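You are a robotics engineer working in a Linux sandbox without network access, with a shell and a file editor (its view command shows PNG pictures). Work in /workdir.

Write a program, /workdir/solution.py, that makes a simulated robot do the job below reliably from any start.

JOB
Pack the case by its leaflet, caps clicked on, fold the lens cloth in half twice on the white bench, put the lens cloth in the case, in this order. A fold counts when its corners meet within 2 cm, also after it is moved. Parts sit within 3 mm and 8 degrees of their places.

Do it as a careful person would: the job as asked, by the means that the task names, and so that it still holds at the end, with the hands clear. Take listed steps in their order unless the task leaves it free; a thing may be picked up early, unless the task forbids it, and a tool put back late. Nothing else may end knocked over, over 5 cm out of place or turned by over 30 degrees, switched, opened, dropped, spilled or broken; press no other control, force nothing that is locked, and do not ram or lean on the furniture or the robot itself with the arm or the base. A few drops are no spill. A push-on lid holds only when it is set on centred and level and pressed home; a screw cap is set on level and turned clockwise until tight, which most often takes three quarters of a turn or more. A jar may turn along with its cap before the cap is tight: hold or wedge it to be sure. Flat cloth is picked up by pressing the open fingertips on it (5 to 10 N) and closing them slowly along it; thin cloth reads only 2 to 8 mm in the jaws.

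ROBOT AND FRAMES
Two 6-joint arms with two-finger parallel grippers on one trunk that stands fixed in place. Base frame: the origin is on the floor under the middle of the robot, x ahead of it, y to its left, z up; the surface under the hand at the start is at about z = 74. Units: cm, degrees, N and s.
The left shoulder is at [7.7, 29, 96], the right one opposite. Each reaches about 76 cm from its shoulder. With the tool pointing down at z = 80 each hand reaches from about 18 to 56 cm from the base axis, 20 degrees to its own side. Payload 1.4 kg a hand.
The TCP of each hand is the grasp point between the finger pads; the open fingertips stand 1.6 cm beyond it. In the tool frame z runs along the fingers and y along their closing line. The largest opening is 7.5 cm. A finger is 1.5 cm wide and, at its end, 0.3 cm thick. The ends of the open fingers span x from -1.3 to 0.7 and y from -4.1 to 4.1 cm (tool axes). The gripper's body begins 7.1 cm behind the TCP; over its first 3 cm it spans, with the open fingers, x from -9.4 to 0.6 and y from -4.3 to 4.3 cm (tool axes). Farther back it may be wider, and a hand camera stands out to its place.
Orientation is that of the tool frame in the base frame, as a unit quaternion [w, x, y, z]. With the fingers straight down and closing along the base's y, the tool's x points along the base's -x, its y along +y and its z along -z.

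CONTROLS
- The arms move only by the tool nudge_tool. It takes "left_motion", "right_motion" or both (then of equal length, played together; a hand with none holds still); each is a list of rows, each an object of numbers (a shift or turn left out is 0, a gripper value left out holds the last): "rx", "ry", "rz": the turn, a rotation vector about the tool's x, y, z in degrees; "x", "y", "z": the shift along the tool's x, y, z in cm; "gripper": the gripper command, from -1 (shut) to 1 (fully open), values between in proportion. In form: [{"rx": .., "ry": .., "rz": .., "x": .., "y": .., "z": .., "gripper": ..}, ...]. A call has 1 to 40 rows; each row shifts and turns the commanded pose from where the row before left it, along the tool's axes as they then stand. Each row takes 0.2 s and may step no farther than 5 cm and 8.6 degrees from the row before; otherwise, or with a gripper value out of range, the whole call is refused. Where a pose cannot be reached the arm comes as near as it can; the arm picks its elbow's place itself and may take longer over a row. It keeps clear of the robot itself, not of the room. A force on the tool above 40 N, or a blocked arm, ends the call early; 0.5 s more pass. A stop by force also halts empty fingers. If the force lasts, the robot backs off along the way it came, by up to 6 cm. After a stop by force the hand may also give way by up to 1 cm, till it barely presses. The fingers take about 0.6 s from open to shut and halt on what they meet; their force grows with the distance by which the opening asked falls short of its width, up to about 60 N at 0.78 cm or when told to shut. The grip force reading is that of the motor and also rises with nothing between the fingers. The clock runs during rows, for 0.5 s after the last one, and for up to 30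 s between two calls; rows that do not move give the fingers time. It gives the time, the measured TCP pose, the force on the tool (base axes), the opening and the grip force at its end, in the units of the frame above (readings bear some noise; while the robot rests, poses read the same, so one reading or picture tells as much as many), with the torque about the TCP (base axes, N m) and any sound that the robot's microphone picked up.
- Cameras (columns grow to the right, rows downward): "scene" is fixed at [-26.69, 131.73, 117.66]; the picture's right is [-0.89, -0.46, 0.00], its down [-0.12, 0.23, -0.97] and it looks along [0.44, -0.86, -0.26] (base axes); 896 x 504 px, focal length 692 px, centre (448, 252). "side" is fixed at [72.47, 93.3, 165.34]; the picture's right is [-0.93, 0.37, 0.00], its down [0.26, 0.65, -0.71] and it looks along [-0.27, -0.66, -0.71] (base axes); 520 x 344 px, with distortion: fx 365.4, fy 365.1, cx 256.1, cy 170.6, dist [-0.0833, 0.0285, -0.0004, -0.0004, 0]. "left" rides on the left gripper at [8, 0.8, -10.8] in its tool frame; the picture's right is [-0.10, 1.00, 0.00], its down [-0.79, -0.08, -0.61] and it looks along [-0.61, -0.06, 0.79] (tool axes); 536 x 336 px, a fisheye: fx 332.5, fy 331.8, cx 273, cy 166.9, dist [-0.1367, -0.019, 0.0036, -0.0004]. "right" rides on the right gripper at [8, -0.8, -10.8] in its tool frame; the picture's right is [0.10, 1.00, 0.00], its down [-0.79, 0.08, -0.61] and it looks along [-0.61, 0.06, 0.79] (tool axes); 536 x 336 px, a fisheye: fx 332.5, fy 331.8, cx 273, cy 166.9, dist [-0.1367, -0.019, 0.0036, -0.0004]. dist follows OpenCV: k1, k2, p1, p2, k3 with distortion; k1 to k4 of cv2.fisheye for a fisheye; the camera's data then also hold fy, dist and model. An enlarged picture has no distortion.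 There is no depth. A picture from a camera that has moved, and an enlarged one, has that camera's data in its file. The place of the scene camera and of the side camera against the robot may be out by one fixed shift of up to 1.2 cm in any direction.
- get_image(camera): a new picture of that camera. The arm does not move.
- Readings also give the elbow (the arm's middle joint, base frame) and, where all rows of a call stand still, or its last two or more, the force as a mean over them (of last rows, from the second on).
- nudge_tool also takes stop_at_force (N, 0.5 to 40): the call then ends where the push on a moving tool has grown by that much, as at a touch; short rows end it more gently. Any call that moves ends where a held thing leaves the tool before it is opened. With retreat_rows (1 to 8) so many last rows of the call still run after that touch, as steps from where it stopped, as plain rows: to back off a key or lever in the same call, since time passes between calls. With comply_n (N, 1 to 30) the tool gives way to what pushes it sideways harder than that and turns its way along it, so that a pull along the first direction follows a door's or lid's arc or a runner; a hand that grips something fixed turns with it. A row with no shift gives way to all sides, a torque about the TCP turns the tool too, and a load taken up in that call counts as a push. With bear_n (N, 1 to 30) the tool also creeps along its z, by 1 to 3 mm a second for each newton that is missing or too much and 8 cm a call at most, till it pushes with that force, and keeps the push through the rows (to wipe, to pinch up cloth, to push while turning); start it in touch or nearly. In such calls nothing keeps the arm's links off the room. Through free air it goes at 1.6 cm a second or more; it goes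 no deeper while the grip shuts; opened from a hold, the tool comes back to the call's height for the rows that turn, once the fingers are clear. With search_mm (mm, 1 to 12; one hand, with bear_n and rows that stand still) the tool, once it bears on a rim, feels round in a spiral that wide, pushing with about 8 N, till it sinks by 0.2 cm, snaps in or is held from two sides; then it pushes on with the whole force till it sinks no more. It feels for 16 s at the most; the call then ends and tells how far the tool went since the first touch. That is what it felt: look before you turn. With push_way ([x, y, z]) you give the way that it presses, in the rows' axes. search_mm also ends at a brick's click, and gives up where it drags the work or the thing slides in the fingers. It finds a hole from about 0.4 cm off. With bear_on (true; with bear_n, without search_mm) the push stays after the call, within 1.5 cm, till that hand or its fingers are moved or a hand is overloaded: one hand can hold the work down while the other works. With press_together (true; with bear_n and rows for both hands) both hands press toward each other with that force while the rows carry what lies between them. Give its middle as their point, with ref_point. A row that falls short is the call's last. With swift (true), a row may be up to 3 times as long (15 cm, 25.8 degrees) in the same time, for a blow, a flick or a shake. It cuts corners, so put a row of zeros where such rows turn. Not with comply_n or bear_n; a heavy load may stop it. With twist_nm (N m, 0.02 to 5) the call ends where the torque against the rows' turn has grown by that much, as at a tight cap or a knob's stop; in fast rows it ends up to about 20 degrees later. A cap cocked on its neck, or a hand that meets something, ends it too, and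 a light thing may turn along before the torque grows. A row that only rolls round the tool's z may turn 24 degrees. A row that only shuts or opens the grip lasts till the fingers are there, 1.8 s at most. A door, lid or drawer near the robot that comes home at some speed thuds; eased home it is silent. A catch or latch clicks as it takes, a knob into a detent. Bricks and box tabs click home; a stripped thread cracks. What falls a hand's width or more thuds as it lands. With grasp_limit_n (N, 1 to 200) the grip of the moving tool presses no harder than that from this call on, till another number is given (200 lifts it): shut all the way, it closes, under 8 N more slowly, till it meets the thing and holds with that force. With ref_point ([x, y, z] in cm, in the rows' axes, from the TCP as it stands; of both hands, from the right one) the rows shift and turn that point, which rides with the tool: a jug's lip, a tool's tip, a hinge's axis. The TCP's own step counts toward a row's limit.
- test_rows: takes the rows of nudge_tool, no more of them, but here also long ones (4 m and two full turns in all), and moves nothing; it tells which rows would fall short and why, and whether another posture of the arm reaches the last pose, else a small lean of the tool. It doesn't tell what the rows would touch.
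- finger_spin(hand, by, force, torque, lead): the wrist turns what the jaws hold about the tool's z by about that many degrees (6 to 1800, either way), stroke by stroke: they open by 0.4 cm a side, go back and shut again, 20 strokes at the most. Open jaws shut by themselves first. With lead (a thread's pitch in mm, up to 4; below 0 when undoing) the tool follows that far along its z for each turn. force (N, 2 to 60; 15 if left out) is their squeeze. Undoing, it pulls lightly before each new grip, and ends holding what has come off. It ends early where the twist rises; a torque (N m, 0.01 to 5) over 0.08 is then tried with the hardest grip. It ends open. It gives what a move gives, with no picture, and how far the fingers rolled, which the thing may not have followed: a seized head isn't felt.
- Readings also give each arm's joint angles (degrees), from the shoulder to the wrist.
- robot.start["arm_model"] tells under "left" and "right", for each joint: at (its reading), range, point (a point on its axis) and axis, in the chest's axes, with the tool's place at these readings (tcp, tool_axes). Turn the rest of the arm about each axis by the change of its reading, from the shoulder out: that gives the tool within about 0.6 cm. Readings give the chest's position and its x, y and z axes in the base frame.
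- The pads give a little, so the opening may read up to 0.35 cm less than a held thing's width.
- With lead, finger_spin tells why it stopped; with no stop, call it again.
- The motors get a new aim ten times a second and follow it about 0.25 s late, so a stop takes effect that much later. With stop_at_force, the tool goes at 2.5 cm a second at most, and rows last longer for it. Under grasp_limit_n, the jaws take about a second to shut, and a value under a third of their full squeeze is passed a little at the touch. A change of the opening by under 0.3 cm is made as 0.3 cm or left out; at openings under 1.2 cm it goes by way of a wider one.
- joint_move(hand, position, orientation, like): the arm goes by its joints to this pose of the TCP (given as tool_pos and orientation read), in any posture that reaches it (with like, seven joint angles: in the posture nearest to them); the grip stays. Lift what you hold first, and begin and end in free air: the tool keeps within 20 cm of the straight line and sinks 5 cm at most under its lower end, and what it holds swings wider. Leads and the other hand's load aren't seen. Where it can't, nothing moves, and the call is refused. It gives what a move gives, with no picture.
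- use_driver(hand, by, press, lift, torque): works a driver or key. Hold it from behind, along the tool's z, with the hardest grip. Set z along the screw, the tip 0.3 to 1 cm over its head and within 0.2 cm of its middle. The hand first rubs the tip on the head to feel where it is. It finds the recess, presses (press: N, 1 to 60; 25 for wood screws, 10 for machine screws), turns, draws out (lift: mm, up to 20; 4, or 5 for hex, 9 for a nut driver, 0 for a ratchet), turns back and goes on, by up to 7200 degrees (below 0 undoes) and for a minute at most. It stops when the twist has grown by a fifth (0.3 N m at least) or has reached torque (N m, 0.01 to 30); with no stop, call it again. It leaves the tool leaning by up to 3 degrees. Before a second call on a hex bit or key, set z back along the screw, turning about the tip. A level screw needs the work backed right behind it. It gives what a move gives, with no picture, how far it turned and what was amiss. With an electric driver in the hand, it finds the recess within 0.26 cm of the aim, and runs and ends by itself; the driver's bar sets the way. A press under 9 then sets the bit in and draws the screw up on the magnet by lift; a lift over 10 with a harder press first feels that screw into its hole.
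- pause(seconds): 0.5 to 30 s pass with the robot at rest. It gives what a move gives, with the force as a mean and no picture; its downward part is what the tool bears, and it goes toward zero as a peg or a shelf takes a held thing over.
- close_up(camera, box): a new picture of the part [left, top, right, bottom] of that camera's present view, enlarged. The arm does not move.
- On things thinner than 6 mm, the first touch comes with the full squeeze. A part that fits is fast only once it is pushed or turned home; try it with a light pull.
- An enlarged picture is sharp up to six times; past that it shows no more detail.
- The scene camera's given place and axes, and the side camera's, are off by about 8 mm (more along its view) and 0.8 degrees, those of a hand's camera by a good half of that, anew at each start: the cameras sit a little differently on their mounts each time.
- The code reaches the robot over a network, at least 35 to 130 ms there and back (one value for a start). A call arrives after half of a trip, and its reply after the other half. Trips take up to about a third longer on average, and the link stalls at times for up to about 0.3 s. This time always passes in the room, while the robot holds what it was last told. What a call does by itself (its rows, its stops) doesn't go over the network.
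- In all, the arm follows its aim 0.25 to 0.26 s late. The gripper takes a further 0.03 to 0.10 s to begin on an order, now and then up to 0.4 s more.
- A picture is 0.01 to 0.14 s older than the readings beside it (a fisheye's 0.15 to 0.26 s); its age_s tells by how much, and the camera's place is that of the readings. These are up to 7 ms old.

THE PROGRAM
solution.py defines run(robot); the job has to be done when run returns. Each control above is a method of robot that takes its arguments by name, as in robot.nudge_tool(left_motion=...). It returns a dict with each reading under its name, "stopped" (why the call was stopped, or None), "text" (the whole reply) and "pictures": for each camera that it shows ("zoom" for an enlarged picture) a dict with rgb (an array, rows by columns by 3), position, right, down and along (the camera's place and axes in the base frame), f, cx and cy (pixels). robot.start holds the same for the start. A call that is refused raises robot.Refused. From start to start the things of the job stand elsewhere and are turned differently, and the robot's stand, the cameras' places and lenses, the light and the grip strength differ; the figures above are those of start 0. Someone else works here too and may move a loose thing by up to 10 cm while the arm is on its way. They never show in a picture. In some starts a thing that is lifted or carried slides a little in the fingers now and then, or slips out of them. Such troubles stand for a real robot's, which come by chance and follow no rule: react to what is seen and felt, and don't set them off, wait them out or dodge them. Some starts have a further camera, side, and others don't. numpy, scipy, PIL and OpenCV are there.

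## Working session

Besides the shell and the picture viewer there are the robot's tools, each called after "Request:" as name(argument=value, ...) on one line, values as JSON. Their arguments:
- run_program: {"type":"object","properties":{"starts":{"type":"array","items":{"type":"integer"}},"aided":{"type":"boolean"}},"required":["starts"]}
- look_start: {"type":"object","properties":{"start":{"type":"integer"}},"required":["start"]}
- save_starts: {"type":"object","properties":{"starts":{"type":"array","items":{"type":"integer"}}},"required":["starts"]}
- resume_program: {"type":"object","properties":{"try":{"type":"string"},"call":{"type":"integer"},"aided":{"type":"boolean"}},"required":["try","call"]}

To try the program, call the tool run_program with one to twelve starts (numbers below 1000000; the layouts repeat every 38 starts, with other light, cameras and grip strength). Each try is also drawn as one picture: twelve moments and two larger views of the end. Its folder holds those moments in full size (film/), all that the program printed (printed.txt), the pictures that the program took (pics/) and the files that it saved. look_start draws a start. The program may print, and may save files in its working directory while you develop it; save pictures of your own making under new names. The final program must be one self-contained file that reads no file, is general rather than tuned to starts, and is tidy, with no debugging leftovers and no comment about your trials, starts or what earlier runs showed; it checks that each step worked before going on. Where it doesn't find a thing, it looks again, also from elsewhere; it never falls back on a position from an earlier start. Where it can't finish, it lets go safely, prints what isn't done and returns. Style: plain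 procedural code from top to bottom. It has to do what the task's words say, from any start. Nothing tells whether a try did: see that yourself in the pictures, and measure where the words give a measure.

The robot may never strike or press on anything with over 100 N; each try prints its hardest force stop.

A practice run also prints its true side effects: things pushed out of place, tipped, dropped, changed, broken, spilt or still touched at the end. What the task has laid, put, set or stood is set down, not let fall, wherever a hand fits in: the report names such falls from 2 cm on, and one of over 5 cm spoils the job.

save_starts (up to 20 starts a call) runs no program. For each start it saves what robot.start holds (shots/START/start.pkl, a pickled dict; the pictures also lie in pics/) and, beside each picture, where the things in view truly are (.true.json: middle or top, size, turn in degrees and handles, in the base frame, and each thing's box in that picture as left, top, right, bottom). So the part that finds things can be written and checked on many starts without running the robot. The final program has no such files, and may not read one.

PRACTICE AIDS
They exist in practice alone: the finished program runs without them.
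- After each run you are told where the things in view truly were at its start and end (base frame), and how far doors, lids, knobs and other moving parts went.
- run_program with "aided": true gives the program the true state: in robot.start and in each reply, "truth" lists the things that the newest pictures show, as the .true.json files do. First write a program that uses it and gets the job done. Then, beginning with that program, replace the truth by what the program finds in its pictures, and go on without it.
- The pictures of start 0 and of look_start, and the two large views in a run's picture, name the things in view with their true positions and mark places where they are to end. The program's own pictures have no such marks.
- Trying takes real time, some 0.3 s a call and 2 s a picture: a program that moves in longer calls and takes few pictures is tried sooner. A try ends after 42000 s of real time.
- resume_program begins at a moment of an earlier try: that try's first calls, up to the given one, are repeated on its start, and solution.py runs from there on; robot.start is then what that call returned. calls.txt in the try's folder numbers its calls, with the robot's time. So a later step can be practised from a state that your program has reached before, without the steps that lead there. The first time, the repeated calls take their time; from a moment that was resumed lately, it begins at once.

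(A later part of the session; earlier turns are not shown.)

```bash
cd /workdir/dev; cat p1.py p3.py
```

```text
"""Packs the lens care kit by its leaflet, folds the lens cloth twice and lays it in the case.

Lengths are in cm and angles in degrees. Poses are 4 x 4 matrices in the base frame.
"""
import cv2
import numpy as np
from scipy.spatial import ConvexHull
from scipy.spatial.transform import Rotation

BENCH = 74.0
SIDE = {'left': 1.0, 'right': -1.0}
LIMITS = np.array([[-148, 173], [-88, 118], [2, 175], [-88, 88], [2, 178], [-118, 118]], float)
UPPER_ARM, FOREARM, ELBOW_BEND = 26.4, np.hypot(24.5, 6.0), np.arctan2(24.5, 6.0)
FULL_OPEN = 7.5

# Colours are relative to the white of the bench.
COLOUR = {
    'blue': (.23, .39, .63), 'foam': (.3, .3, .33), 'black': (.27, .27, .28), 'glass': (.53, .53, .56),
    'silver': (1.08, 1.08, 1.09), 'pink': (1.11, .96, .95), 'tan': (.7, .53, .36), 'bristle': (.33, .3, .28),
    'red': (.8, .25, .23), 'mint': (.7, .88, .75), 'white': (1.15, 1.15, 1.14), 'teal': (.34, .72, .82),
    'green': (.32, .66, .41), 'yellow': (1.02, .84, .2), 'cloth': (1.05, .92, .48)}

# Outline of each round part from its foot up: (height, radius, colour of the band that ends here).
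PROFILE = {
    'loupe': [(0, 2.1, ''), (1.42, 2.1, 'black'), (1.42, 1.78, 'black'), (3.59, 1.78, 'black'), (3.59, 1.28, 'black'),
              (3.2, 1.28, 'black'), (3.2, 0, 'glass')],
    'tin': [(0, 2.21, ''), (.09, 2.3, 'silver'), (2.37, 2.3, 'silver'), (2.37, 2.04, 'silver'), (3.03, 2.04, 'silver'),
            (3.2, 1.81, 'silver'), (3.2, 0, 'pink')],
    'blower': [(0, 1.8, ''), (.1, 1.89, 'red'), (1.6, 1.89, 'red'), (2.6, 2.24, 'red'), (4.3, 2.24, 'red'),
               (6.2, .8, 'red'), (6.2, .57, 'red'), (9.2, .24, 'black'), (9.2, 0, 'black')],
    'brush': [(0, 1, ''), (.08, 1.07, 'tan'), (4.22, 1.07, 'tan'), (4.22, .94, 'tan'), (5.26, .94, 'silver'),
              (6.88, 1.16, 'bristle'), (7.58, .63, 'bristle'), (7.58, 0, 'bristle')],
    'cleaner': [(0, 1.64, ''), (.06, 1.7, 'teal'), (1.82, 1.7, 'teal'), (4.82, 1.7, 'white'), (5.84, 1.7, 'teal'),
                (6.04, 1.49, 'teal'), (6.04, 1.09, 'teal'), (7.04, 1.09, 'white'), (7.04, .6, 'white'),
                (8.15, .6, 'white'), (8.15, 0, 'white')],
    'swab tube': [(0, 1.28, ''), (5.92, 1.28, 'mint'), (5.92, 1.05, 'mint'), (6.67, 1.05, 'mint'), (6.86, .78, 'mint'),
                  (6.86, 0, 'white')],
    'tin cap': [(0, 2.31, ''), (.09, 2.4, 'yellow'), (1.05, 2.4, 'yellow'), (1.14, 2.31, 'yellow'), (1.14, 0, 'yellow')],
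    'swab cap': [(0, 1.33, ''), (.06, 1.39, 'green'), (1.24, 1.39, 'green'), (1.34, 1.29, 'green'), (1.34, 0, 'green')],
    'cleaner cap': [(0, 1.35, ''), (.1, 1.45, 'white'), (2.46, 1.45, 'white'), (2.54, 1.37, 'white'), (2.54, 0, 'white')]}
SHAPE = {name: np.array([p[:2] for p in outline], float) for name, outline in PROFILE.items()}

# The case, in its own frame: the origin is under its middle and the pockets lie toward +y.
CASE_HALF, CASE_RIM, DIVIDER, FOAM_TOP, CASE_FLOOR = np.array([9.7, 16.1]), 2.22, 2.42, 1.76, .42
FOAM_MIDDLE, FOAM_HALF = np.array([0, 9.49]), np.array([9.34, 6.24])
BAY_MIDDLE, BAY_HALF = np.array([0, -6.4]), np.array([9.3, 9.3])
POCKET = {'loupe': (-6.2, 6.4, 2.15), 'tin': (-6.2, 12.6, 2.35), 'blower': (0, 6.4, 1.95),
          'brush': (0, 12.6, 1.15), 'cleaner': (6.2, 6.4, 1.76), 'swab tube': (6.2, 12.6, 1.35)}

W = {}      # the robot, its latest readings and all that is known about the scene


class Trouble(Exception):
    """A step could not be done."""


# ---------------------------------------------------------------- geometry and arm model

def rot(v):
    return cv2.Rodrigues(np.radians(np.asarray(v, float)))[0]


def pose(R, p):
    T = np.eye(4)
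    T[:3, :3], T[:3, 3] = R, p
    return T


def shift(x=0.0, y=0.0, z=0.0):
    return pose(np.eye(3), [x, y, z])


def twist(v):
    """The pose of a six-vector: shift, then rotation vector."""
    return pose(rot(v[3:]), v[:3])


def inv(T):
    return pose(T[:3, :3].T, -T[:3, :3].T @ T[:3, 3])


def between(A, B):
    """The six-vector that leads from pose A to pose B, in A's axes."""
    D = inv(A) @ B
    return np.r_[D[:3, 3], Rotation.from_matrix(D[:3, :3]).as_rotvec(degrees=True)]


def apply(T, points):
    return np.asarray(points, float) @ T[:3, :3].T + T[:3, 3]


def norm(v):
    return np.linalg.norm(v, axis=-1)


def unit(v):
    return v / (norm(v)[..., None] + 1e-12)


def tool(p, yaw=0.0, pitch=0.0):
    """Fingers down at p, leaning forward by pitch and turned about the vertical by yaw."""
    return pose(rot([0, 0, yaw]) @ rot([0, 180 - pitch, 0]), p)


def chain(hand, q):
    """The tool's pose, and a point and the direction of each joint axis, at joint angles q."""
    s = SIDE[hand]
    points = np.array([[6, 30 * s, 92], [8, 30 * s, 96], [8, 30 * s, 122.4], [32.5, 30 * s, 128.4],
                       [39.9, 30 * s, 128.4], [43.4, 30 * s, 128.4]])
    axes = np.array([[0, 0, -s], [0, 1, 0], [0, 1, 0], [0, 1, 0], [0, 0, s], [-s, 0, 0]])
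    T, moved_points, moved_axes = np.eye(4), [], []
    for p, a, angle in zip(points, axes, q - np.array([0, 0, 90, 0, 90, 0])):
        moved_points.append(apply(T, p))
        moved_axes.append(T[:3, :3] @ a)
        R = rot(a * angle)
        T = T @ pose(R, p - R @ p)
    return T @ tool([56.53, 30 * s, 124.0], 0, 90), np.array(moved_points), np.array(moved_axes)


def forward(hand, q):
    return chain(hand, q)[0]


def joints_for(hand, T):
    """Joint angles for one pose or an array of poses; the elbow is past straight where the arm is too short."""
    s = SIDE[hand]
    x, z, p = T[..., :3, 0], T[..., :3, 2], T[..., :3, 3]
    wrist = p - 16.63 * z - 4.4 * x - [6, 30 * s, 96]
    azimuth = np.arctan2(wrist[..., 1], wrist[..., 0])
    c, n = np.cos(azimuth), np.sin(azimuth)
    z_out, z_side = z[..., 0] * c + z[..., 1] * n, z[..., 1] * c - z[..., 0] * n
    x_out, x_side = x[..., 0] * c + x[..., 1] * n, x[..., 1] * c - x[..., 0] * n
    dip = np.arctan2(-z[..., 2], z_out)
    dip = np.where(dip < -np.pi / 2, dip + 2 * np.pi, dip)
    swing = np.arcsin(np.clip(z_side, -1, 1))
    r = np.hypot(wrist[..., 0], wrist[..., 1]) - 2 - 7.4 * np.cos(dip)
    h = wrist[..., 2] + 7.4 * np.sin(dip)
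    k = (r * r + h * h - UPPER_ARM ** 2 - FOREARM ** 2) / (2 * UPPER_ARM * FOREARM)
    bend = np.arccos(np.clip(k, -1, 1))
    shoulder = np.arctan2(r, h) - np.arctan2(FOREARM * np.sin(bend), UPPER_ARM + FOREARM * np.cos(bend))
    elbow = bend - ELBOW_BEND
    roll = np.arctan2(np.cos(swing) * x_side - np.sin(swing) * (x_out * np.cos(dip) - x[..., 2] * np.sin(dip)),
                      -x_out * np.sin(dip) - x[..., 2] * np.cos(dip))
    return np.degrees(np.stack([-s * azimuth, shoulder, elbow + np.pi / 2 - 3 * np.maximum(k - 1, 0),
                                dip - shoulder - elbow, np.pi / 2 + s * swing, -s * roll], -1))


def joint_room(hand, T):
    """How many degrees the nearest joint stays from its limit or the elbow from straight."""
    q = np.array([joints_for(hand, T), joints_for(hand, shift(*-W['drift'][hand]) @ T) - W['offset'][hand]])
    return np.minimum(np.minimum(q - LIMITS[:, 0], LIMITS[:, 1] - q).min(-1), (q[..., 2] - 17) / 2).min(0)


def jacobian(hand, q, T):
    """Shift and turn of the frame T, in its own axes, for one degree of each joint."""
    _, points, axes = chain(hand, q)
    return np.vstack([(np.radians(np.cross(axes, T[:3, 3] - points)) @ T[:3, :3]).T, (axes @ T[:3, :3]).T])


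def read_pose(hand):
    w, x, y, z = W['reply'][hand + '_orientation']
    return pose(Rotation.from_quat([x, y, z, w]).as_matrix(), W['reply'][hand + '_tool_pos'])


def read_joints(hand):
    return joints_for(hand, read_pose(hand))


def steering(hand, q):
    """Degrees of each joint for one cm of the tool along each base axis."""
    return np.linalg.inv(jacobian(hand, q, shift(*forward(hand, q)[:3, 3])))[:, :3]


def joint_error(hand, steer):
    """By how much the joints differ from their readings: fixed offsets, and a bounded drift of the tool."""
    drift = steer @ W['drift'][hand]
    return W['offset'][hand] + drift / max(1, abs(drift).max() / 10)


def tool_now(hand):
    """Where the tool really is, by the calibration."""
    q = read_joints(hand)
    return forward(hand, q + joint_error(hand, steering(hand, q)))


def opening(hand):
    return W['reply'][hand + '_width']


# ---------------------------------------------------------------- moving the arms

SLACK = np.array([.15, .9, .3, .45, .45, .4])       # degrees by which each joint trails its command
STIFFNESS = np.array([1.4, 1.4, 1.4, .175, .175, .175])     # N m per degree


def call(tool_name, **arguments):
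    W['reply'] = getattr(W['robot'], tool_name)(**arguments)
    W['heard'] += ' '.join(line for line in W['reply']['text'].split('\n') if line.startswith('heard'))
    return W['reply']


def path_to(A, B, step=3.0, turn=6.0, least=1):
    """Poses along the straight way from A to B, without A."""
    v = between(A, B)
    n = max(least, int(np.ceil(max(norm(v[:3]) / step, norm(v[3:]) / turn))))
    return [A @ twist(v * k / n) for k in range(1, n + 1)]


def paths_to(starts, ends, step=3.0, turn=6.0):
    """Straight ways for each hand in ends, all with the same number of poses."""
    n = max(len(path_to(starts[hand], T, step, turn)) for hand, T in ends.items())
    return {hand: path_to(starts[hand], T, step, turn, n) for hand, T in ends.items()}


def send(angles, widths=None, **how):
    """Commands each hand through its list of joint angles; tells whether all rows ran."""
    poses, grips = {hand: [W['command'][hand]] for hand in angles}, []
    for i, row in enumerate(zip(*angles.values())):
        ways = paths_to({hand: way[-1] for hand, way in poses.items()},
                        {hand: forward(hand, q) for hand, q in zip(angles, row)}, 4.9, 8.4)
        for hand, way in ways.items():
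            poses[hand] += way
        grips += [{} if widths is None else {'gripper': float(min(2 * widths[i] / FULL_OPEN - 1, 1))}] * len(way)
    for i in range(0, len(grips), 40):
        rows = {hand + '_motion': [dict(zip(('x', 'y', 'z', 'rx', 'ry', 'rz'), map(float, between(A, B))), **grip)
                                   for A, B, grip in zip(way[i:], way[i + 1:], grips[i:i + 40])]
                for hand, way in poses.items()}
        reply = call('nudge_tool', **rows, **how, grasp_limit_n=max(W['squeeze'][hand] for hand in angles))
        for hand, way in poses.items():
            W['command'][hand] = way[:i + 41][-1]
            if reply['stopped'] or how or 'out of reach' in reply['text']:
                anchor(hand, read_pose(hand))
        if reply['stopped']:
            return False
    return True


def learn_sag(hand, before):
    """Updates the middle of each joint's dead band from a move in free air that began at these angles."""
    q, sag = read_joints(hand), W['sag'][hand]
    lag = joints_for(hand, W['command'][hand]) - q
    found = np.where(abs(q - before) > .12, lag - SLACK * np.sign(q - before), np.clip(sag, lag - SLACK, lag + SLACK))
    W['sag'][hand] = np.clip(sag + .3 * (found - sag), -1.5, 1.5)


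def motor_angles(hand, T):
    """What the joints read when the tool really is at the pose, or as near to it as they go."""
    low, high = LIMITS[:, 0] + [1, 1, 16, 1, 1, 1], LIMITS[:, 1] - 1
    q = real = np.clip(joints_for(hand, T), low, high)
    for _ in range(4):
        q = np.clip(real - joint_error(hand, steering(hand, q)), low, high)
    return q


def anchor(hand, command):
    """Commands a pose by the joints, after which the commanded pose is known exactly."""
    call('joint_move', hand=hand, position=command[:3, 3].tolist(),
         orientation=np.roll(Rotation.from_matrix(command[:3, :3]).as_quat(), 1).tolist())
    W['command'][hand] = command


def follow(ways, width=None, **how):
    """Runs each hand along its list of poses, each joint's command leading by its dead band."""
    angles = {}
    for hand, poses in ways.items():
        q = np.array([read_joints(hand)] + [motor_angles(hand, T) for T in poses])
        angles[hand] = q[1:] + W['sag'][hand] + SLACK * np.tanh(np.diff(q, axis=0) / .05)
    return send(angles, None if width is None else np.broadcast_to(width, len(poses)), **how)


def glide(hand, T, step=3.0, width=None):
    return follow({hand: path_to(tool_now(hand), T, step, 2.5 * step)}, width)


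def set_fingers(hand, widths):
    """Runs the fingers through the widths while the arm's command stays."""
    return send({hand: [joints_for(hand, W['command'][hand])] * len(widths)}, widths)


def miss_of(hand, goal, grip):
    """Shift and turn (base axes) still needed to bring the frame grip, which rides on the tool, to the goal."""
    now = tool_now(hand) @ grip
    v = between(now, goal)
    return np.r_[now[:3, :3] @ v[:3], now[:3, :3] @ v[3:]]


def settle(hand, goal, grip=np.eye(4), within=(.1, .1, .2, 1.5, 1.5, 3), tries=8):
    """Brings the frame grip to the goal although the joints stick and slip, by moving few of them at a time."""
    extra = np.zeros(6)
    for _ in range(tries):
        miss = miss_of(hand, goal, grip) / within
        if max(norm(miss[:2]), *abs(miss[2:])) < 1:
            return True
        q = read_joints(hand)
        now = tool_now(hand)
        J = jacobian(hand, joints_for(hand, now), shift(*(now @ grip)[:3, 3])) / np.array(within)[:, None]
        options = []
        for subset in range(1, 64):
            moving = np.array([subset >> i & 1 for i in range(6)], bool)
            K = J * moving
            step = np.linalg.solve(K.T @ K + .05 * np.eye(6), K.T @ miss)
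            step = np.sign(step) * np.maximum(abs(step), np.minimum(SLACK, .3))
            options.append((((miss - K @ step) ** 2).sum() + ((K * np.minimum(SLACK, .3) / 2) ** 2).sum(), step))
        step = min(options, key=lambda option: option[0])[1]
        if not send({hand: [q + step + W['sag'][hand] + np.sign(step) * (SLACK + extra)]}):
            return False
        learn_sag(hand, q)
        stuck = (step != 0) & ((read_joints(hand) - q) * np.sign(step) < .12)
        extra = np.where(stuck, np.minimum(extra + .1, .6), 0)
    return False


# ---------------------------------------------------------------- keeping clear

def hand_points(width):
    """Points on the outside of the fingers, the palm, the wrist and the camera, in the tool frame."""
    points = []
    for z in (1.6, 1, .3, -.5, -1.5, -2.8, -4.2, -5.6, -7.1):
        front, thick = -.9 + .98 * (z - 1.6), .35 + .22 * (1.6 - z)
        points += [(x, s * (width / 2 + y), z) for x in np.linspace(front, .7, 2 + int((.7 - front) / 1.3))
                   for y in (0, thick) for s in (1, -1)]
    points += [(x, y, z) for x in np.linspace(-9.4, .7, 6) for y in np.linspace(-4.5, 4.5, 7) for z in (-7.1, -10.1)]
    points += [(-4.4 + r * np.cos(t), r * np.sin(t), z) for r, z in ((3.2, -13), (4.5, -16), (4.5, -20), (4.5, -24))
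               for t in np.arange(12) * np.pi / 6]
    points += [(x, y, z) for x in (2.5, 4.5, 6.5, 8.3, 10.2) for y in (-2.3, -.8, .8, 2.3) for z in (-10.2, -13)]
    return np.array(points)


def part_points(name):
    return np.vstack([ring_points(0, 0, z, r, 1)[:, :3] for z, r in SHAPE[name] if r > 0])


def obstacles(points, skip=()):
    """For each of the blocks and discs that the scene is made of: how far beside it the points lie, and its top."""
    def beside(xy, middle, half):
        return np.maximum(abs(xy[..., 0] - middle[0]) - half[0], abs(xy[..., 1] - middle[1]) - half[1])

    yield beside(points, (0, 0), (17, 45)), 85.5                        # the robot's own beam and shoulders
    yield np.hypot(points[..., 0] - 6.5, abs(points[..., 1]) - 30) - 5.5, 140.0
    for name, T in W['scene'].items():
        if name == 'case':
            local = apply(inv(T), points)
            edge = beside(local, (0, 0), CASE_HALF)
            yield edge, BENCH + FOAM_TOP
            yield abs(edge + .18) - .18, BENCH + CASE_RIM
            yield beside(local, (0, 3.08), (CASE_HALF[0], .18)), BENCH + DIVIDER
            for front, top in ((13, 4), (14.5, 8), (16, 13), (18, 28)):     # the leaflet leans back behind the case
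                yield beside(local, (front + 20, 3), (20, 28)), BENCH + top
        elif name not in skip:
            outline = np.vstack([SHAPE[name], (SHAPE[name][1:] + SHAPE[name][:-1]) / 2])
            if T[2, 2] > .95:
                distance = norm(points[..., :2] - T[:2, 3])
                for z, r in outline:
                    if ((outline >= (z, r)).all(1)).sum() == 1:
                        yield distance - r, T[2, 3] + z
            else:
                for z, r in outline:
                    middle = apply(T, [0, 0, z])
                    yield norm(points[..., :2] - middle[:2]) - r, middle[2] + r * norm(T[:2, 2])


def floor_under(points, margin, skip=()):
    """The height of the highest thing within the margin of each point, seen from above."""
    height = np.full(points.shape[:-1], BENCH)
    for distance, top in obstacles(points, skip):
        height[(distance < margin) & (height < top)] = top
    return height


def floor_map(margin, skip=()):
    return floor_under(grid_points(*[np.arange(-100, 100, .4)] * 2), margin, skip).reshape(500, 500)


def on_map(heights, points):
    return heights[tuple(np.clip(points[..., i] * 2.5 + 250.5, 0, 499).astype(int) for i in (0, 1))]


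def crowding(clouds, skip=()):
    """For each cloud of points a cost that grows as it nears things; about 1 where it all but touches one."""
    cost = np.exp((BENCH - clouds[..., 2].min(-1)) / .3)
    for distance, top in obstacles(clouds, skip):
        cost += np.exp(np.minimum(-np.maximum(distance, clouds[..., 2] - top).min(-1) / .3, 9))
    return cost


def placed_points(poses, points):
    return np.einsum('nij,kj->nki', poses[:, :3, :3], points) + poses[:, None, :3, 3]


def heading(T):
    """Yaw and pitch of a tool pose."""
    yaw = np.degrees(np.arctan2(-T[0, 1], T[1, 1]))
    along = rot([0, 0, -yaw]) @ T[:3, 2]
    return np.array([yaw, np.degrees(np.arctan2(along[0], -along[2]))])


def route(hand, A, B, width, load=()):
    """Poses from A to B along the lowest and shortest curve that clears everything, or None.

    load is a held thing's name and points on it, in the tool frame.
    """
    points = np.vstack([hand_points(width), *load[1:]])
    qa, qb = joints_for(hand, A), joints_for(hand, B)
    t = np.linspace(0, 1, 20 + int(max(norm(B[:2, 3] - A[:2, 3]), norm(qb - qa) / 4)))[:, None]
    poses = np.array([forward(hand, q) for q in qa + t * (qb - qa)])
    cloud = placed_points(poses, points) - poses[:, None, :3, 3]
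    pulls = np.array([(0, 0)] + [(r * np.cos(a), r * np.sin(a)) for r in (10, 24) for a in np.arange(8) * np.pi / 4])
    ways = (A[:2, 3] + t * t * (3 - 2 * t) * (B[:2, 3] - A[:2, 3]) + 3 * t * (1 - t) ** 2 * pulls[:, None, None]
            + 3 * t * t * (1 - t) * pulls[:, None]).reshape(-1, len(t), 2)
    run = np.cumsum(norm(np.diff(ways, axis=1, prepend=ways[:, :1])), 1)
    swept = ways[:, :, None] + cloud[..., :2]
    poses, options = np.tile(poses, (len(ways), 1, 1, 1)), []
    for margin, penalty in ((1.5, 0), (.9, 4), (.4, 10)):
        need = (on_map(floor_map(margin, load[:1]), swept) + margin - cloud[..., 2]).max(-1)
        need = np.maximum(need, min(A[2, 3], B[2, 3]))
        need[:, [0, -1]] = np.maximum(need[:, [0, -1]], [A[2, 3], B[2, 3]])
        heights = (need[:, None] - np.maximum(abs(run[..., None] - run[:, None]) - 1.2, 0)).max(-1)
        poses[..., :3, 3] = np.dstack([ways, heights])
        room = joint_room(hand, poses).min(1)
        cost = (penalty + .12 * run[:, -1] + heights.max(1) / 2 + heights.mean(1) / 2 + np.maximum(4 - room, 0) / 2
                + np.where(room > -2, 0, np.inf))
        options.append((cost.min(), poses[cost.argmin()].copy()))
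        if cost.min() < heights.min() + 12:
            break
    cost, poses = min(options, key=lambda option: option[0])
    if np.isinf(cost):
        return None
    poses = np.array([A] + path_to(A, poses[0], .5) + list(poses) + path_to(poses[-1], B, .5))
    rows = np.cumsum(np.maximum(norm(np.diff(poses[:, :3, 3], axis=0)) / (2 if load else 3),
                                abs(np.diff(joints_for(hand, poses), axis=0)).max(1) / 7))
    return list(poses[1:][np.diff(np.floor(rows), prepend=0) > 0]) + [B]


def travel(hand, T, width=None, load=()):
    poses = route(hand, tool_now(hand), T, max(opening(hand), width or 0), load)
    if poses is None:
        raise Trouble('there is no free way for the %s hand' % hand)
    if not follow({hand: poses}, width):
        raise Trouble('the %s hand met something on its way' % hand)


def park(hand):
    travel(hand, tool([24, 46 * SIDE[hand], 100], 35 * SIDE[hand], 0))
```

```bash
cd /workdir/dev; cat p2.py p4.py
```

```text
# ---------------------------------------------------------------- pictures

def make_view(hand, picture, white=None):
    """A hand camera's picture in bench-white units, with its optics and the arm's state."""
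    rgb = picture['rgb'].astype(np.float32)
    if white is None:
        top = rgb.max(2)
        pale = (rgb.min(2) > .6 * top) & (top > 40)
        white = np.median(rgb[pale & (top >= np.percentile(top[pale], 60))], 0) if pale.any() else np.full(3, 160.)
    axes = Rotation.from_matrix(np.array([picture['right'], picture['down'], picture['along']]).T).as_matrix()
    view = {'hand': hand, 'image': rgb / np.float32(white), 'white': white, 'q': read_joints(hand),
            'steer': steering(hand, read_joints(hand)), 'opening': opening(hand),
            'given': inv(read_pose(hand)) @ pose(axes, picture['position']),
            'f': np.array([picture['f'], picture.get('fy', picture['f'])]),
            'centre': np.array([picture['cx'], picture['cy']]),
            'dist': picture['dist'] if picture.get('model') == 'fisheye' else None}
    place_view(view)
    return view


def place_view(view):
    """Sets the view's tool and camera pose by the present calibration."""
    view['tool'] = forward(view['hand'], view['q'] + joint_error(view['hand'], view['steer']))
    view['camera'] = view['tool'] @ W['mount'][view['hand']] @ view['given']


def lens(view, angle):
    if view['dist'] is None:
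        return np.tan(np.minimum(angle, 1.45))
    k, t = view['dist'], np.minimum(angle, 1.2)
    t2 = t * t
    return t * (1 + t2 * (k[0] + t2 * (k[1] + t2 * (k[2] + t2 * k[3]))))


def project(view, points):
    v = apply(inv(view['camera']), points)
    r = np.hypot(v[..., 0], v[..., 1]) + 1e-9
    return view['centre'] + view['f'] * v[..., :2] * (lens(view, np.arctan2(r, v[..., 2])) / r)[..., None]


def rays(view, pixels):
    n = (pixels - view['centre']) / view['f']
    table = np.linspace(0, 1.2, 600)
    angle = np.interp(norm(n), lens(view, table), table)[..., None]
    return np.concatenate([unit(n) * np.sin(angle), np.cos(angle)], -1) @ view['camera'][:3, :3].T


def in_picture(view, pixels):
    h, w = view['image'].shape[:2]
    ok = (pixels[..., 0] > 3) & (pixels[..., 0] < w - 4) & (pixels[..., 1] > 3) & (pixels[..., 1] < h - 4)
    return ok if view['dist'] is None else ok & (norm((pixels - view['centre']) / view['f']) < .83)


def sample(image, pixels):
    """The image's values at an array of pixels of any shape."""
    flat = pixels.reshape(-1, 2).astype(np.float32)
    grid = np.pad(flat, ((0, 1024 - len(flat) % 1024), (0, 0))).reshape(-1, 1024, 2)
    values = cv2.remap(image, grid[..., 0], grid[..., 1], cv2.INTER_LINEAR, borderMode=cv2.BORDER_REPLICATE)
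    return values.reshape((-1,) + image.shape[2:])[:len(flat)].reshape(pixels.shape[:-1] + image.shape[2:])


def likeness(seen, colour, spread=.09):
    """How well seen colours match a colour, from 0 to 1, allowing for shade."""
    colour = np.asarray(colour, np.float32)
    shade = np.clip((seen * colour).sum(-1) / (colour * colour).sum(-1), .5, 1.25)[..., None]
    return np.exp(-.5 * ((seen / shade - colour) ** 2).sum(-1) / spread ** 2 / 2)


# ---------------------------------------------------------------- what the cameras should see

def hit_convex(origin, directions, planes):
    """Distance along each ray to a convex body given by its planes (normal, offset)."""
    slope = directions @ planes[:, :3].T
    t = -(planes[:, :3] @ origin + planes[:, 3]) / np.where(abs(slope) < 1e-9, 1e-9, slope)
    enter, leave = np.where(slope < 0, t, 0).max(-1), np.where(slope >= 0, t, np.inf).min(-1)
    return np.where(enter < leave, enter, np.inf)


def box_planes(low, high):
    return np.c_[np.vstack([np.eye(3), -np.eye(3)]), np.r_[-np.array(high), low]]


def hit_case(origin, directions):
    """Distance to the case and the colour there, for rays in the case's frame."""
    t = hit_convex(origin, directions, box_planes([*-CASE_HALF, 0], [*CASE_HALF, CASE_RIM]))
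    rim, divider, top, floor = (origin[:2] + directions[:, :2] * (z - origin[2]) / (directions[:, 2:] - 1e-9)
                                for z in (CASE_RIM, DIVIDER, FOAM_TOP, CASE_FLOOR))
    foam = ((abs(rim) < FOAM_MIDDLE + FOAM_HALF).all(1) & (divider[:, 1] > FOAM_MIDDLE[1] - FOAM_HALF[1])
            & (abs(top - FOAM_MIDDLE) < FOAM_HALF).all(1))
    colour = np.where(foam[:, None], COLOUR['foam'], COLOUR['blue'])
    level = np.where(foam, FOAM_TOP, np.nan)
    for x, y, r in POCKET.values():
        inside = foam & (norm(top - [x, y]) < r)
        colour[inside & (norm(floor - [x, y]) < r)] = COLOUR['blue']
        level[inside] = CASE_FLOOR
    return np.where(np.isnan(level), t, (level - origin[2]) / (directions[:, 2] - 1e-9)), colour


def bands(name):
    """Each band of a round part as the line a * radius + b * height = c, with (a, b) pointing out."""
    step = unit(np.diff(SHAPE[name], axis=0))
    a, b = step[:, 0], -step[:, 1]
    return a, b, a * SHAPE[name][:-1, 1] + b * SHAPE[name][:-1, 0]


def band_colours(name):
    return np.array([COLOUR[p[2]] for p in PROFILE[name][1:]]) * (.6 + .4 * np.maximum(bands(name)[1], 0))[:, None]


def hit_part(name, origin, directions):
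    """Distance to a round part and the colour there, for rays in the part's frame."""
    (a, b, c), shape = bands(name), SHAPE[name]
    A, B, C = (directions[:, :2] ** 2).sum(1)[:, None], directions[:, :2] @ origin[:2, None], origin[:2] @ origin[:2]
    u, v = c - b * origin[2], -b * directions[:, 2:]
    square = a * a * (B * B - A * C) - 2 * B * u * v + A * u * u + C * v * v
    t = (u * v - a * a * B - a * np.sqrt(abs(square))) / (a * a * A - v * v + 1e-15)
    at = np.stack([origin[2] + t * directions[:, 2:], np.sqrt(abs(A * t * t + 2 * B * t + C))], -1) - shape[:-1]
    step = np.diff(shape, axis=0)
    along = (at * step).sum(-1) / (step * step).sum(-1)
    on = (square >= 0) & (t > 0) & (along >= 0) & (along <= 1) & (abs(at[..., 1] * a + at[..., 0] * b) < 1e-3)
    t = np.where(on, t, np.inf)
    return t.min(1), band_colours(name)[t.argmin(1)]


def hidden_by_hand(view, directions, distance=np.inf):
    """Which rays meet the fingers or the palm, taken a little larger than they are, before the distance."""
    if 'hulls' not in view:
        view['hulls'] = [box_planes([-9.5, -7, -12], [1, 7, -6])]
        for s in (1, -1):
            corners = [[x, s * (view['opening'] / 2 + y), z] for z, xs, ys in
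                       ((1.8, (.9, -1), (-.1, .5)), (-7.3, (1, -9.6), (-.1, 2.9))) for x in xs for y in ys]
            view['hulls'].append(ConvexHull(corners).equations)
    origin, local = apply(inv(view['tool']), view['camera'][:3, 3]), directions @ view['tool'][:3, :3]
    return np.min([hit_convex(origin, local, planes) for planes in view['hulls']], 0) < distance


def expect(view, pixels, scene):
    """For each pixel the index of the thing seen (-1 bench, -2 unknown) and its colour."""
    directions, origin = rays(view, pixels), view['camera'][:3, 3]
    nearest, index, colour = np.full(len(pixels), np.inf), np.full(len(pixels), -1), np.ones((len(pixels), 3))
    for i, (name, T) in enumerate(scene.items()):
        o, d = apply(inv(T), origin), directions @ T[:3, :3]
        near = np.flatnonzero(norm(np.cross(d, o - [0, 0, 3])) < (20 if name == 'case' else 6.5))
        if len(near):
            t, c = hit_case(o, d[near]) if name == 'case' else hit_part(name, o, d[near])
            closer = t < nearest[near]
            nearest[near[closer]], index[near[closer]], colour[near[closer]] = t[closer], i, c[closer]
    index[hidden_by_hand(view, directions, nearest) | ~in_picture(view, pixels)] = -2
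    return index, colour


def line_points(a, b, spacing):
    """Points along a line, each with its direction."""
    a, b = np.array(a, float), np.array(b, float)
    n = max(1, round(norm(b - a) / spacing))
    return np.c_[a + np.outer((np.arange(n) + .5) / n, b - a), np.tile(unit(b - a), (n, 1))]


def ring_points(x, y, z, r, spacing):
    t = np.linspace(0, 2 * np.pi, max(8, round(2 * np.pi * r / spacing)), endpoint=False)
    return np.c_[x + r * np.cos(t), y + r * np.sin(t), z + 0 * t, -np.sin(t), np.cos(t), 0 * t]


def model_edges(name, eye):
    """Points and directions of all edges that a thing may show to an eye, in the thing's frame."""
    edges = []
    if name == 'case':
        square = np.array([[1, -1], [1, 1], [-1, 1], [-1, -1]])
        outer, inner = CASE_HALF * square, FOAM_MIDDLE + FOAM_HALF * square
        for corners, heights in ((outer, [CASE_RIM] * 4), (outer, [0] * 4), (inner, [FOAM_TOP] * 4),
                                 (inner, [DIVIDER] + [CASE_RIM] * 3)):
            edges += [line_points([*corners[i - 1], z], [*corners[i], z], .5) for i, z in enumerate(heights)]
        edges += [ring_points(x, y, z, r, .3) for x, y, r in POCKET.values() for z in (FOAM_TOP, CASE_FLOOR)]
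        return np.vstack(edges)
    shape = SHAPE[name]
    edges += [ring_points(0, 0, z, r, .15) for z, r in shape if r > 0]
    for low, high, a, b, c in zip(shape[:-1], shape[1:], *bands(name)):
        if a * norm(eye[:2]) > abs(c - b * eye[2]):
            for s in (1, -1):
                t = np.arctan2(eye[1], eye[0]) + s * np.arccos((c - b * eye[2]) / (a * norm(eye[:2])))
                edges.append(line_points(*([r * np.cos(t), r * np.sin(t), z] for z, r in (low, high)), .15))
    return np.vstack(edges)


# ---------------------------------------------------------------- fitting things to pictures

def measure_edges(view, name, scene, reach):
    """Seeks the thing's visible edges within reach (cm) of where they should be.

    Gives each edge point's miss (cm), how that changes with the thing's pose, and whether an edge was seen.
    """
    T, eye = scene[name], view['camera'][:3, 3]
    edges = model_edges(name, apply(inv(T), eye))
    pixels = project(view, apply(T, edges[:, :3]))
    across = unit(project(view, apply(T, edges[:, :3] + .01 * edges[:, 3:])) - pixels)[:, ::-1] * [1, -1]
    scale = view['f'][0] / norm(apply(T, edges[:, :3]) - eye)
    probes = pixels + np.array([-2.5, -.15, .15, 2.5])[:, None, None] * across
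    index, colour = expect(view, probes.reshape(-1, 2), scene)
    index, colour = index.reshape(4, -1), colour.reshape(4, -1, 3)
    keep = ((index > -2).all(0) & (index[1:3] == list(scene).index(name)).any(0) & (norm(colour[1] - colour[2]) > .1)
            & (norm(colour[0] - colour[1]) < .15) & (norm(colour[2] - colour[3]) < .15))
    if not keep.any():
        return np.zeros(0), np.zeros((0, 6)), np.zeros(0, bool)
    points, pixels, across, scale = edges[keep, :3], pixels[keep], across[keep], scale[keep]
    before, after = colour[1, keep, None], colour[2, keep, None]
    span = np.clip(reach * np.median(scale), 2.5, 60)
    s = np.arange(-span - 2.5, span + 2.6, .5)
    line, along = pixels[:, None] + s[:, None] * across[:, None], across[:, None, ::-1] * [1, -1]
    strip = cv2.GaussianBlur(sum(sample(view['image'], line + k * along) for k in (-1.2, 0, 1.2)) / 3, (5, 1), 1)
    contrast, slope = after - before, strip[:, 7:-3] - strip[:, 3:-7]
    # Where the two sides differ only by shade or gloss, either may be the brighter one.
    sure = (norm(unit(after) - unit(before)) > .1) | (abs(np.log(norm(after) / norm(before))) > 1)
    rise = np.where(sure, (slope * unit(contrast - .75 * contrast.mean(-1, keepdims=True))).sum(-1), norm(slope))
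    merit, s = rise, s[5:-5]
    if span > 5:
        wrong = ((strip[:, :-10] - before) ** 2).sum(-1) + ((strip[:, 10:] - after) ** 2).sum(-1)
        cap = np.where(sure, .4 * norm(contrast), .1)
        merit = (np.minimum(rise, cap) + .05 * rise) * np.exp(-wrong * sure / .4 - .5 * (s / span) ** 2)
    rows, best = np.arange(len(points)), np.clip(merit.argmax(1), 1, len(s) - 2)
    left, peak, right = rise[rows, best - 1], rise[rows, best], rise[rows, best + 1]
    miss = s[best] + .5 * np.clip(.5 * (left - right) / np.minimum(left - 2 * peak + right, -1e-6), -1, 1)
    change = np.stack([((project(view, apply(T @ twist(d), points)) - pixels) * across).sum(1) / .01
                       for d in .01 * np.eye(6)], 1)
    return miss / scale, change / scale[:, None], peak > .025 + .05 * (norm(contrast) * sure)[:, 0]


def fit(views, name, guess, spread, reaches):
    """Moves a thing from the guess, within the spread of its six coordinates, till its edges match the views.

    Gives the pose, the share and the number of edge points that match, and the weight matrix of the pose.
    """
    scene, prior = {**W['scene'], name: guess}, np.diag(np.array(spread, float) ** -2)
    for reach in reaches:
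        miss, change, seen = (np.concatenate(m) for m in zip(*(measure_edges(v, name, scene, reach) for v in views)))
        noise, drift, step = .02 + .12 * reach, between(guess, scene[name]), np.zeros(6)
        for power in (1, 1, 1, 2, 2, 2):
            weight = seen / (1 + ((miss - change @ step) / (2 * noise)) ** 2) ** power / noise ** 2 / 8
            information = change.T @ (change * weight[:, None])
            step = np.linalg.solve(information + prior, change.T @ (weight * miss) - prior @ drift)
        scene[name] = scene[name] @ twist(step)
    matched = (seen & (abs(miss - change @ step) < .1)).sum()
    return scene[name], matched / max(len(miss), 1), matched, information


# ---------------------------------------------------------------- finding things

FINGERTIPS = np.array([[.6, 3.98, 1.5], [.6, -3.98, 1.5]])
ON_BENCH = np.array([1.5, 1.5, .001, .001, .001, .001])     # how far the six coordinates of a standing part may be off
ANY_CASE = np.array([5, 5, 2, 5, 5, 8])
SAME_CASE = np.array([.2, .2, .15, .35, .35, .35])


def look(hand):
    view = make_view(hand, W['robot'].get_image(camera=hand)['pictures'][hand])
    W['last view'][hand] = view
    return view


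def close_look(view, middle, radius):
    """An enlarged picture of a ball around the middle, taken from where the view was taken."""
    h, w = view['image'].shape[:2]
    half = min(view['f'][0] * radius / norm(middle - view['camera'][:3, 3]), h / 2 - 1)
    u, v = np.clip(project(view, middle), half, [w - half, h - half])
    box = [int(u - half), int(v - half), int(u + half), int(v + half)]
    return make_view(view['hand'], W['robot'].close_up(camera=view['hand'], box=box)['pictures']['zoom'], view['white'])


def usable(view, pixels):
    """Which pixels show the room rather than the hand."""
    if 'free' not in view:
        h, w = view['image'].shape[:2]
        grid = np.mgrid[1:h + 2:3, 1:w + 2:3][::-1].transpose(1, 2, 0).astype(float)
        view['free'] = ~hidden_by_hand(view, rays(view, grid))
    cell = np.clip(pixels // 3, 0, np.array(view['free'].shape[::-1]) - 1).astype(int)
    return in_picture(view, pixels) & view['free'][cell[..., 1], cell[..., 0]]


def grid_points(xs, ys, z=BENCH):
    x, y = np.meshgrid(xs, ys, indexing='ij')
    return np.stack([x.ravel(), y.ravel(), np.full(x.size, z)], 1)


def search_case(view):
    """The place and turn at which the bay, the foam and the bench around them match best."""
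    bay = grid_points(np.linspace(-8, 8, 4), np.linspace(-14, 1, 4), CASE_FLOOR)
    foam = grid_points([-8.7, -3.1, 3.1, 8.5], [4.3, 9.6, 15], FOAM_TOP)
    around = np.array([[x, y, 0] for x in (-12, 0, 12) for y in (-19, -7, 7, 19) if x or abs(y) > 9])
    colours = np.array([COLOUR['blue']] * len(bay) + [COLOUR['foam']] * len(foam) + [(1, 1, 1)] * len(around))
    places, best = grid_points(np.arange(32, 82, 1.2), np.arange(-55, 35, 1.2)), []
    for yaw in range(-30, 31, 10):
        pixels = project(view, places[:, None] + np.vstack([bay, foam, around]) @ rot([0, 0, yaw]).T)
        score = ((likeness(sample(view['image'], pixels), colours) - .4) * usable(view, pixels)).sum(1)
        best.append((score.max() - abs(yaw) / 20, pose(rot([0, 0, yaw]), places[score.argmax()])))
    return max(best, key=lambda entry: entry[0])[1]


def see_case(view):
    """The case as this view shows it, with the weight matrix of that pose; None if it is not seen well."""
    for attempt in range(2):
        if attempt or 'case' in W['scene']:
            guess = search_case(view) if attempt else W['scene']['case']
            T, share, count, information = fit([view], 'case', guess, ANY_CASE, (3, 3, 2, 1, .5, .3, .15, .15))
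            if share > .55 and count > 90:
                return T, information
    return None


def align(view):
    """Takes out what is left of the arm's error in this view, by the case's edges."""
    T, share, count, _ = fit([view], 'case', W['scene']['case'], SAME_CASE, (.8, .4, .2, .15))
    if share > .5 and count > 40:
        correction = W['scene']['case'] @ inv(T)
        view['tool'], view['camera'] = correction @ view['tool'], correction @ view['camera']


def see_fingertips(views):
    """Pixels of the two open fingertips: the ends of what stays dark in all of a hand's views."""
    bright = cv2.GaussianBlur(np.max([np.minimum(v['image'].max(2), .8) for v in views], 0), (0, 0), .6)
    dark = cv2.resize(bright, None, fx=4, fy=4, interpolation=cv2.INTER_CUBIC) < .55
    labels = cv2.connectedComponents(dark.astype(np.uint8))[1]
    tips = []
    for tip in FINGERTIPS:
        u, v = (4 * project(views[0], apply(views[0]['tool'], tip + [0, tip[1] / 5, -3.5]))).astype(int)
        left = max(u - 200, 0)
        near = labels[v - 40:v + 40, left:u + 200]
        rows, columns = np.nonzero(labels[:, left:u + 200] == np.bincount(near[near > 0], minlength=1).argmax())
        tips.append([(left + columns[rows < rows.min() + 6].mean() + .5) / 4 - .5, rows.min() / 4 - .5])
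    return np.array(tips)


def calibrate(sightings, tips):
    """Finds the joints' errors, the cameras' mounts and the case's place that best explain the sightings."""
    prior = np.r_[np.tile([.5, .8, 1, 4, 2.5, 2.5, 2, 1.2, .8, .6, .4, .6, .4, .4, .4], 2), 50, 50, 30]
    roots = [np.linalg.cholesky(np.linalg.inv(np.linalg.inv(information + 1e-6 * np.eye(6))
                                              + np.diag([.08] * 3 + [.2] * 3) ** 2)).T for _, _, information in sightings]
    first, home = W['scene']['case'], joints_for('left', tool([32, 13, 96]))

    def misfits(x):
        groups = []
        for hand, part in zip(SIDE, x[:30].reshape(2, 15)):
            W['offset'][hand], W['drift'][hand], W['mount'][hand] = part[:6], part[6:9], twist(part[9:])
            near_home = forward(hand, home + part[:6])[:3, 3] + part[6:9] - forward(hand, home)[:3, 3]
            groups.append(np.r_[near_home / .6, 0, 0, 0])
        W['scene']['case'] = first @ twist(np.r_[x[30:32], 0, 0, 0, x[32]])
        for (view, seen, _), root in zip(sightings, roots):
            place_view(view)
            groups.append(root @ between(seen, inv(view['camera']) @ W['scene']['case']))
        for view, pixels in tips:
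            place_view(view)
            groups.append(np.r_[(project(view, apply(view['tool'], FINGERTIPS)) - pixels).ravel() / 1.5, 0, 0])
        return np.array(groups)

    x = np.zeros(33)
    for turn in range(7 if tips else 3):
        r = misfits(x)
        J = np.stack([(misfits(x + d) - r) / .01 for d in .01 * np.eye(33)], -1).reshape(-1, 33)
        weight = np.repeat(1 / (1 + (turn > 1) * (r * r).sum(1) / 25), 6)
        x = x - np.linalg.solve(J.T @ (J * weight[:, None]) + np.diag(prior ** -2), J.T @ (weight * r.ravel()) + x / prior ** 2)
    return norm(misfits(x))


def part_score(view, name, places):
    """How much the view looks like the part standing at each place, and how much of it is in sight there."""
    shape, (a, b, _), colours = SHAPE[name], bands(name), band_colours(name)
    eye = view['camera'][:3, 3] - places - [0, 0, shape[:, 0].max() / 2]
    toward, (up, out) = unit(eye * [1, 1, 0]), (unit(eye)[:, 2:], norm(unit(eye)[:, :2])[:, None])
    aside = toward[:, [1, 0, 2]] * [-1, 1, 1]

    def spots(z, r, angle):
        return (places[:, None] + (r * np.cos(angle))[..., None] * toward[:, None]
                + (r * np.sin(angle))[..., None] * aside[:, None] + z[..., None] * [0, 0, 1])

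    z, r = (shape[1:] + shape[:-1]).T / 2
    area = norm(np.diff(shape, axis=0)) * r
    band = np.repeat(np.flatnonzero((area > .06 * area.sum()) & (a > -.5)), 3)
    angle = np.resize([-1, 0, 1], len(band)) * np.where(a[band] > .5, .8, 2.1)
    pixels = project(view, spots(z[band], r[band], angle))
    weight = area[band] * np.maximum(a[band] * np.cos(angle) * out + b[band] * up, 0) * np.where(a[band] > .5, 1, 1.8)
    free = weight * usable(view, pixels)
    inside = (likeness(sample(view['image'], pixels), colours[band]) * free).sum(1) / (free.sum(1) + 1e-6)

    angle = np.arange(12) * np.pi / 6 + np.pi / 12
    rise, wide = -np.cos(angle) * out, np.hypot(np.cos(angle) * up, np.sin(angle))
    outer = (rise[..., None] * shape[:, 0] + wide[..., None] * shape[:, 1]).argmax(-1)
    rim = spots(shape[outer, 0], shape[outer, 1], np.arctan2(np.sin(angle), np.cos(angle) * up))
    normal = spots(rise, wide, np.arctan2(np.sin(angle), np.cos(angle) * up)) - places[:, None]
    pixels = project(view, rim + np.array([-.3, .3])[:, None, None, None] * normal)
    step = np.minimum(norm(np.diff(sample(view['image'], pixels), axis=0)[0]) / .25, 1)
    seen = usable(view, pixels).all(0)
    outline = (step * seen).sum(1) / (seen.sum(1) + 1e-6)
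    return inside * outline, free.sum(1) / weight.sum(1) * seen.mean(1) * np.minimum(1, 35 / norm(eye)) ** 2


def combined_score(views, name, places):
    total, sight = np.zeros(len(places)), np.zeros(len(places))
    for view in views:
        near = usable(view, project(view, places + [0, 0, 1.5])) & (norm(places - view['camera'][:3, 3]) < 55)
        if near.any():
            score, share = part_score(view, name, places[near])
            total[near] += score * share
            sight[near] += share
    return total / (sight + .1)


def bench_places(middle=None, radius=None):
    """Places where a loose part could stand: around the case, or within a radius of a point."""
    case = W['scene']['case']
    places = apply(case, grid_points(np.arange(-32, 13, .4), np.arange(-40, 45, .4), 0))
    free = (abs(apply(inv(case), places)[:, :2]) > CASE_HALF + 1).any(1) & (places[:, 0] > 14)
    return places[free if middle is None else free & (norm(places[:, :2] - middle[:2]) < radius)]


def find_parts(views, names, places):
    """Puts those of the parts into the scene that the views show standing at one of the places."""
    for name in names:
        W['scene'].pop(name, None)
    scores = {name: combined_score(views, name, places) for name in names}
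    while scores and len(places):
        for other, T in W['scene'].items():
            for name in scores if other in SHAPE else ():
                scores[name][norm(places[:, :2] - T[:2, 3]) < SHAPE[other][0, 1] + SHAPE[name][0, 1] - .3] = 0
        name = max(scores, key=lambda n: scores[n].max())
        score = scores.pop(name)
        if score.max() > .3:
            W['scene'][name] = fit(views, name, shift(*places[score.argmax()]), ON_BENCH, (.5, .3, .15))[0]


def best_view(hands, targets, need):
    """The hand and pose that show most of what is still needed at the target points, and what they show of each."""
    best, middle = (0, None, None, None), np.average(targets, axis=0, weights=need + 1e-6)
    spots = [np.r_[middle[:2] + (x, y), z] for x in (-20, -10, 0, 10) for y in range(-30, 31, 10) for z in (92, 100)]
    poses = np.array([tool(p, yaw, pitch) for p in spots for yaw in range(-90, 91, 30) for pitch in (-35, -20, -5, 10)])
    for hand in hands:
        view = W['open view'][hand]
        fine = poses[(joint_room(hand, poses) > 4) & (poses[:, 1, 3] * SIDE[hand] > -22)]
        cloud = placed_points(fine, hand_points(FULL_OPEN)[::3])
        fine = fine[(cloud[..., 2] > floor_under(cloud, 3) + 3).all(1)]
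        if len(fine):
            local = np.einsum('nji,nkj->nki', fine[:, :3, :3], targets - fine[:, None, :3, 3])
            sight = (fine @ inv(view['tool']) @ view['camera'])[:, None, :3, 3] - targets
            worth = (usable(view, project(view, apply(view['tool'], local))) * np.minimum(1, 33 / norm(sight)) ** 2
                     * np.minimum(1, unit(sight)[..., 2] / .75) ** 2)
            i = (worth @ need).argmax()
            best = max(best, (worth[i] @ need, hand, fine[i], worth[i]), key=lambda entry: entry[0])
    if best[1] is None:
        raise Trouble('no hand can look at the place')
    return best[1:]


def use(hand):
    """Gets the other hand out of the way."""
    if W['active'] not in (None, hand):
        park(W['active'])
    W['active'] = hand


def survey():
    """Looks over the bench, calibrates both arms on the case and finds the parts."""
    sightings, views = [], []

    def sight(hand, T):
        travel(hand, T, FULL_OPEN)
        view = W['open view'][hand] = look(hand)
        views.append(view)
        seen = see_case(view)
        if seen:
            W['scene'].setdefault('case', pose(rot([0, 0, np.degrees(seen[0][1, 0])]), [*seen[0][:2, 3], BENCH]))
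            sightings.append((view, inv(view['camera']) @ seen[0], seen[1]))
            calibrate(sightings, [])
        return seen

    for hand in SIDE:
        anchor(hand, tool([28, 20 * SIDE[hand], 101]))
    park('left')
    for hand in ('right', 'left'):
        use(hand)
        s = SIDE[hand]
        for y, yaw in ((-22, 0), (-5, 30), (-38, -10)):
            if 'case' not in W['scene']:
                sight(hand, tool([31, y, 97], yaw, 3))
        if 'case' not in W['scene']:
            raise Trouble('the case is not in sight')
        case = W['scene']['case']
        for x, y, yaw, pitch in (((-18, -8, 15, 12), (-11, 9, 45, 20), (-10, 9, -20, 20), (-15, 6, 20, 33)) if s < 0 else
                                 ((-20, 22, -30, 12), (-12, 15, -70, 20), (-12, 15, -5, 20), (-15, 15, -30, 33))):
            for T in (case @ tool([x - back, y, 14.5], yaw, pitch) for back in (0, 4, 8)):
                if joint_room(hand, T) > 3 and route(hand, tool_now(hand), T, FULL_OPEN):
                    sight(hand, T)
                    break
        targets = apply(case, grid_points(np.arange(-31, 9, 3), np.arange(-40, 41, 4), 2))
        targets = targets[(abs(apply(inv(case), targets)[:, :2]) > CASE_HALF).any(1)]
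        need = np.where(s * (targets[:, 1] - case[1, 3]) > -10, 1.0, .2)
        for _ in range(3):
            _, T, worth = best_view([hand], targets, need)
            sight(hand, T)
            need = need * (1 - .8 * worth)
    calibrate(sightings, [(W['open view'][h], see_fingertips([v for v in views if v['hand'] == h])) for h in SIDE])
    for view in views:
        place_view(view)
        align(view)
    find_parts(views, list(SHAPE), bench_places())
    return views
```

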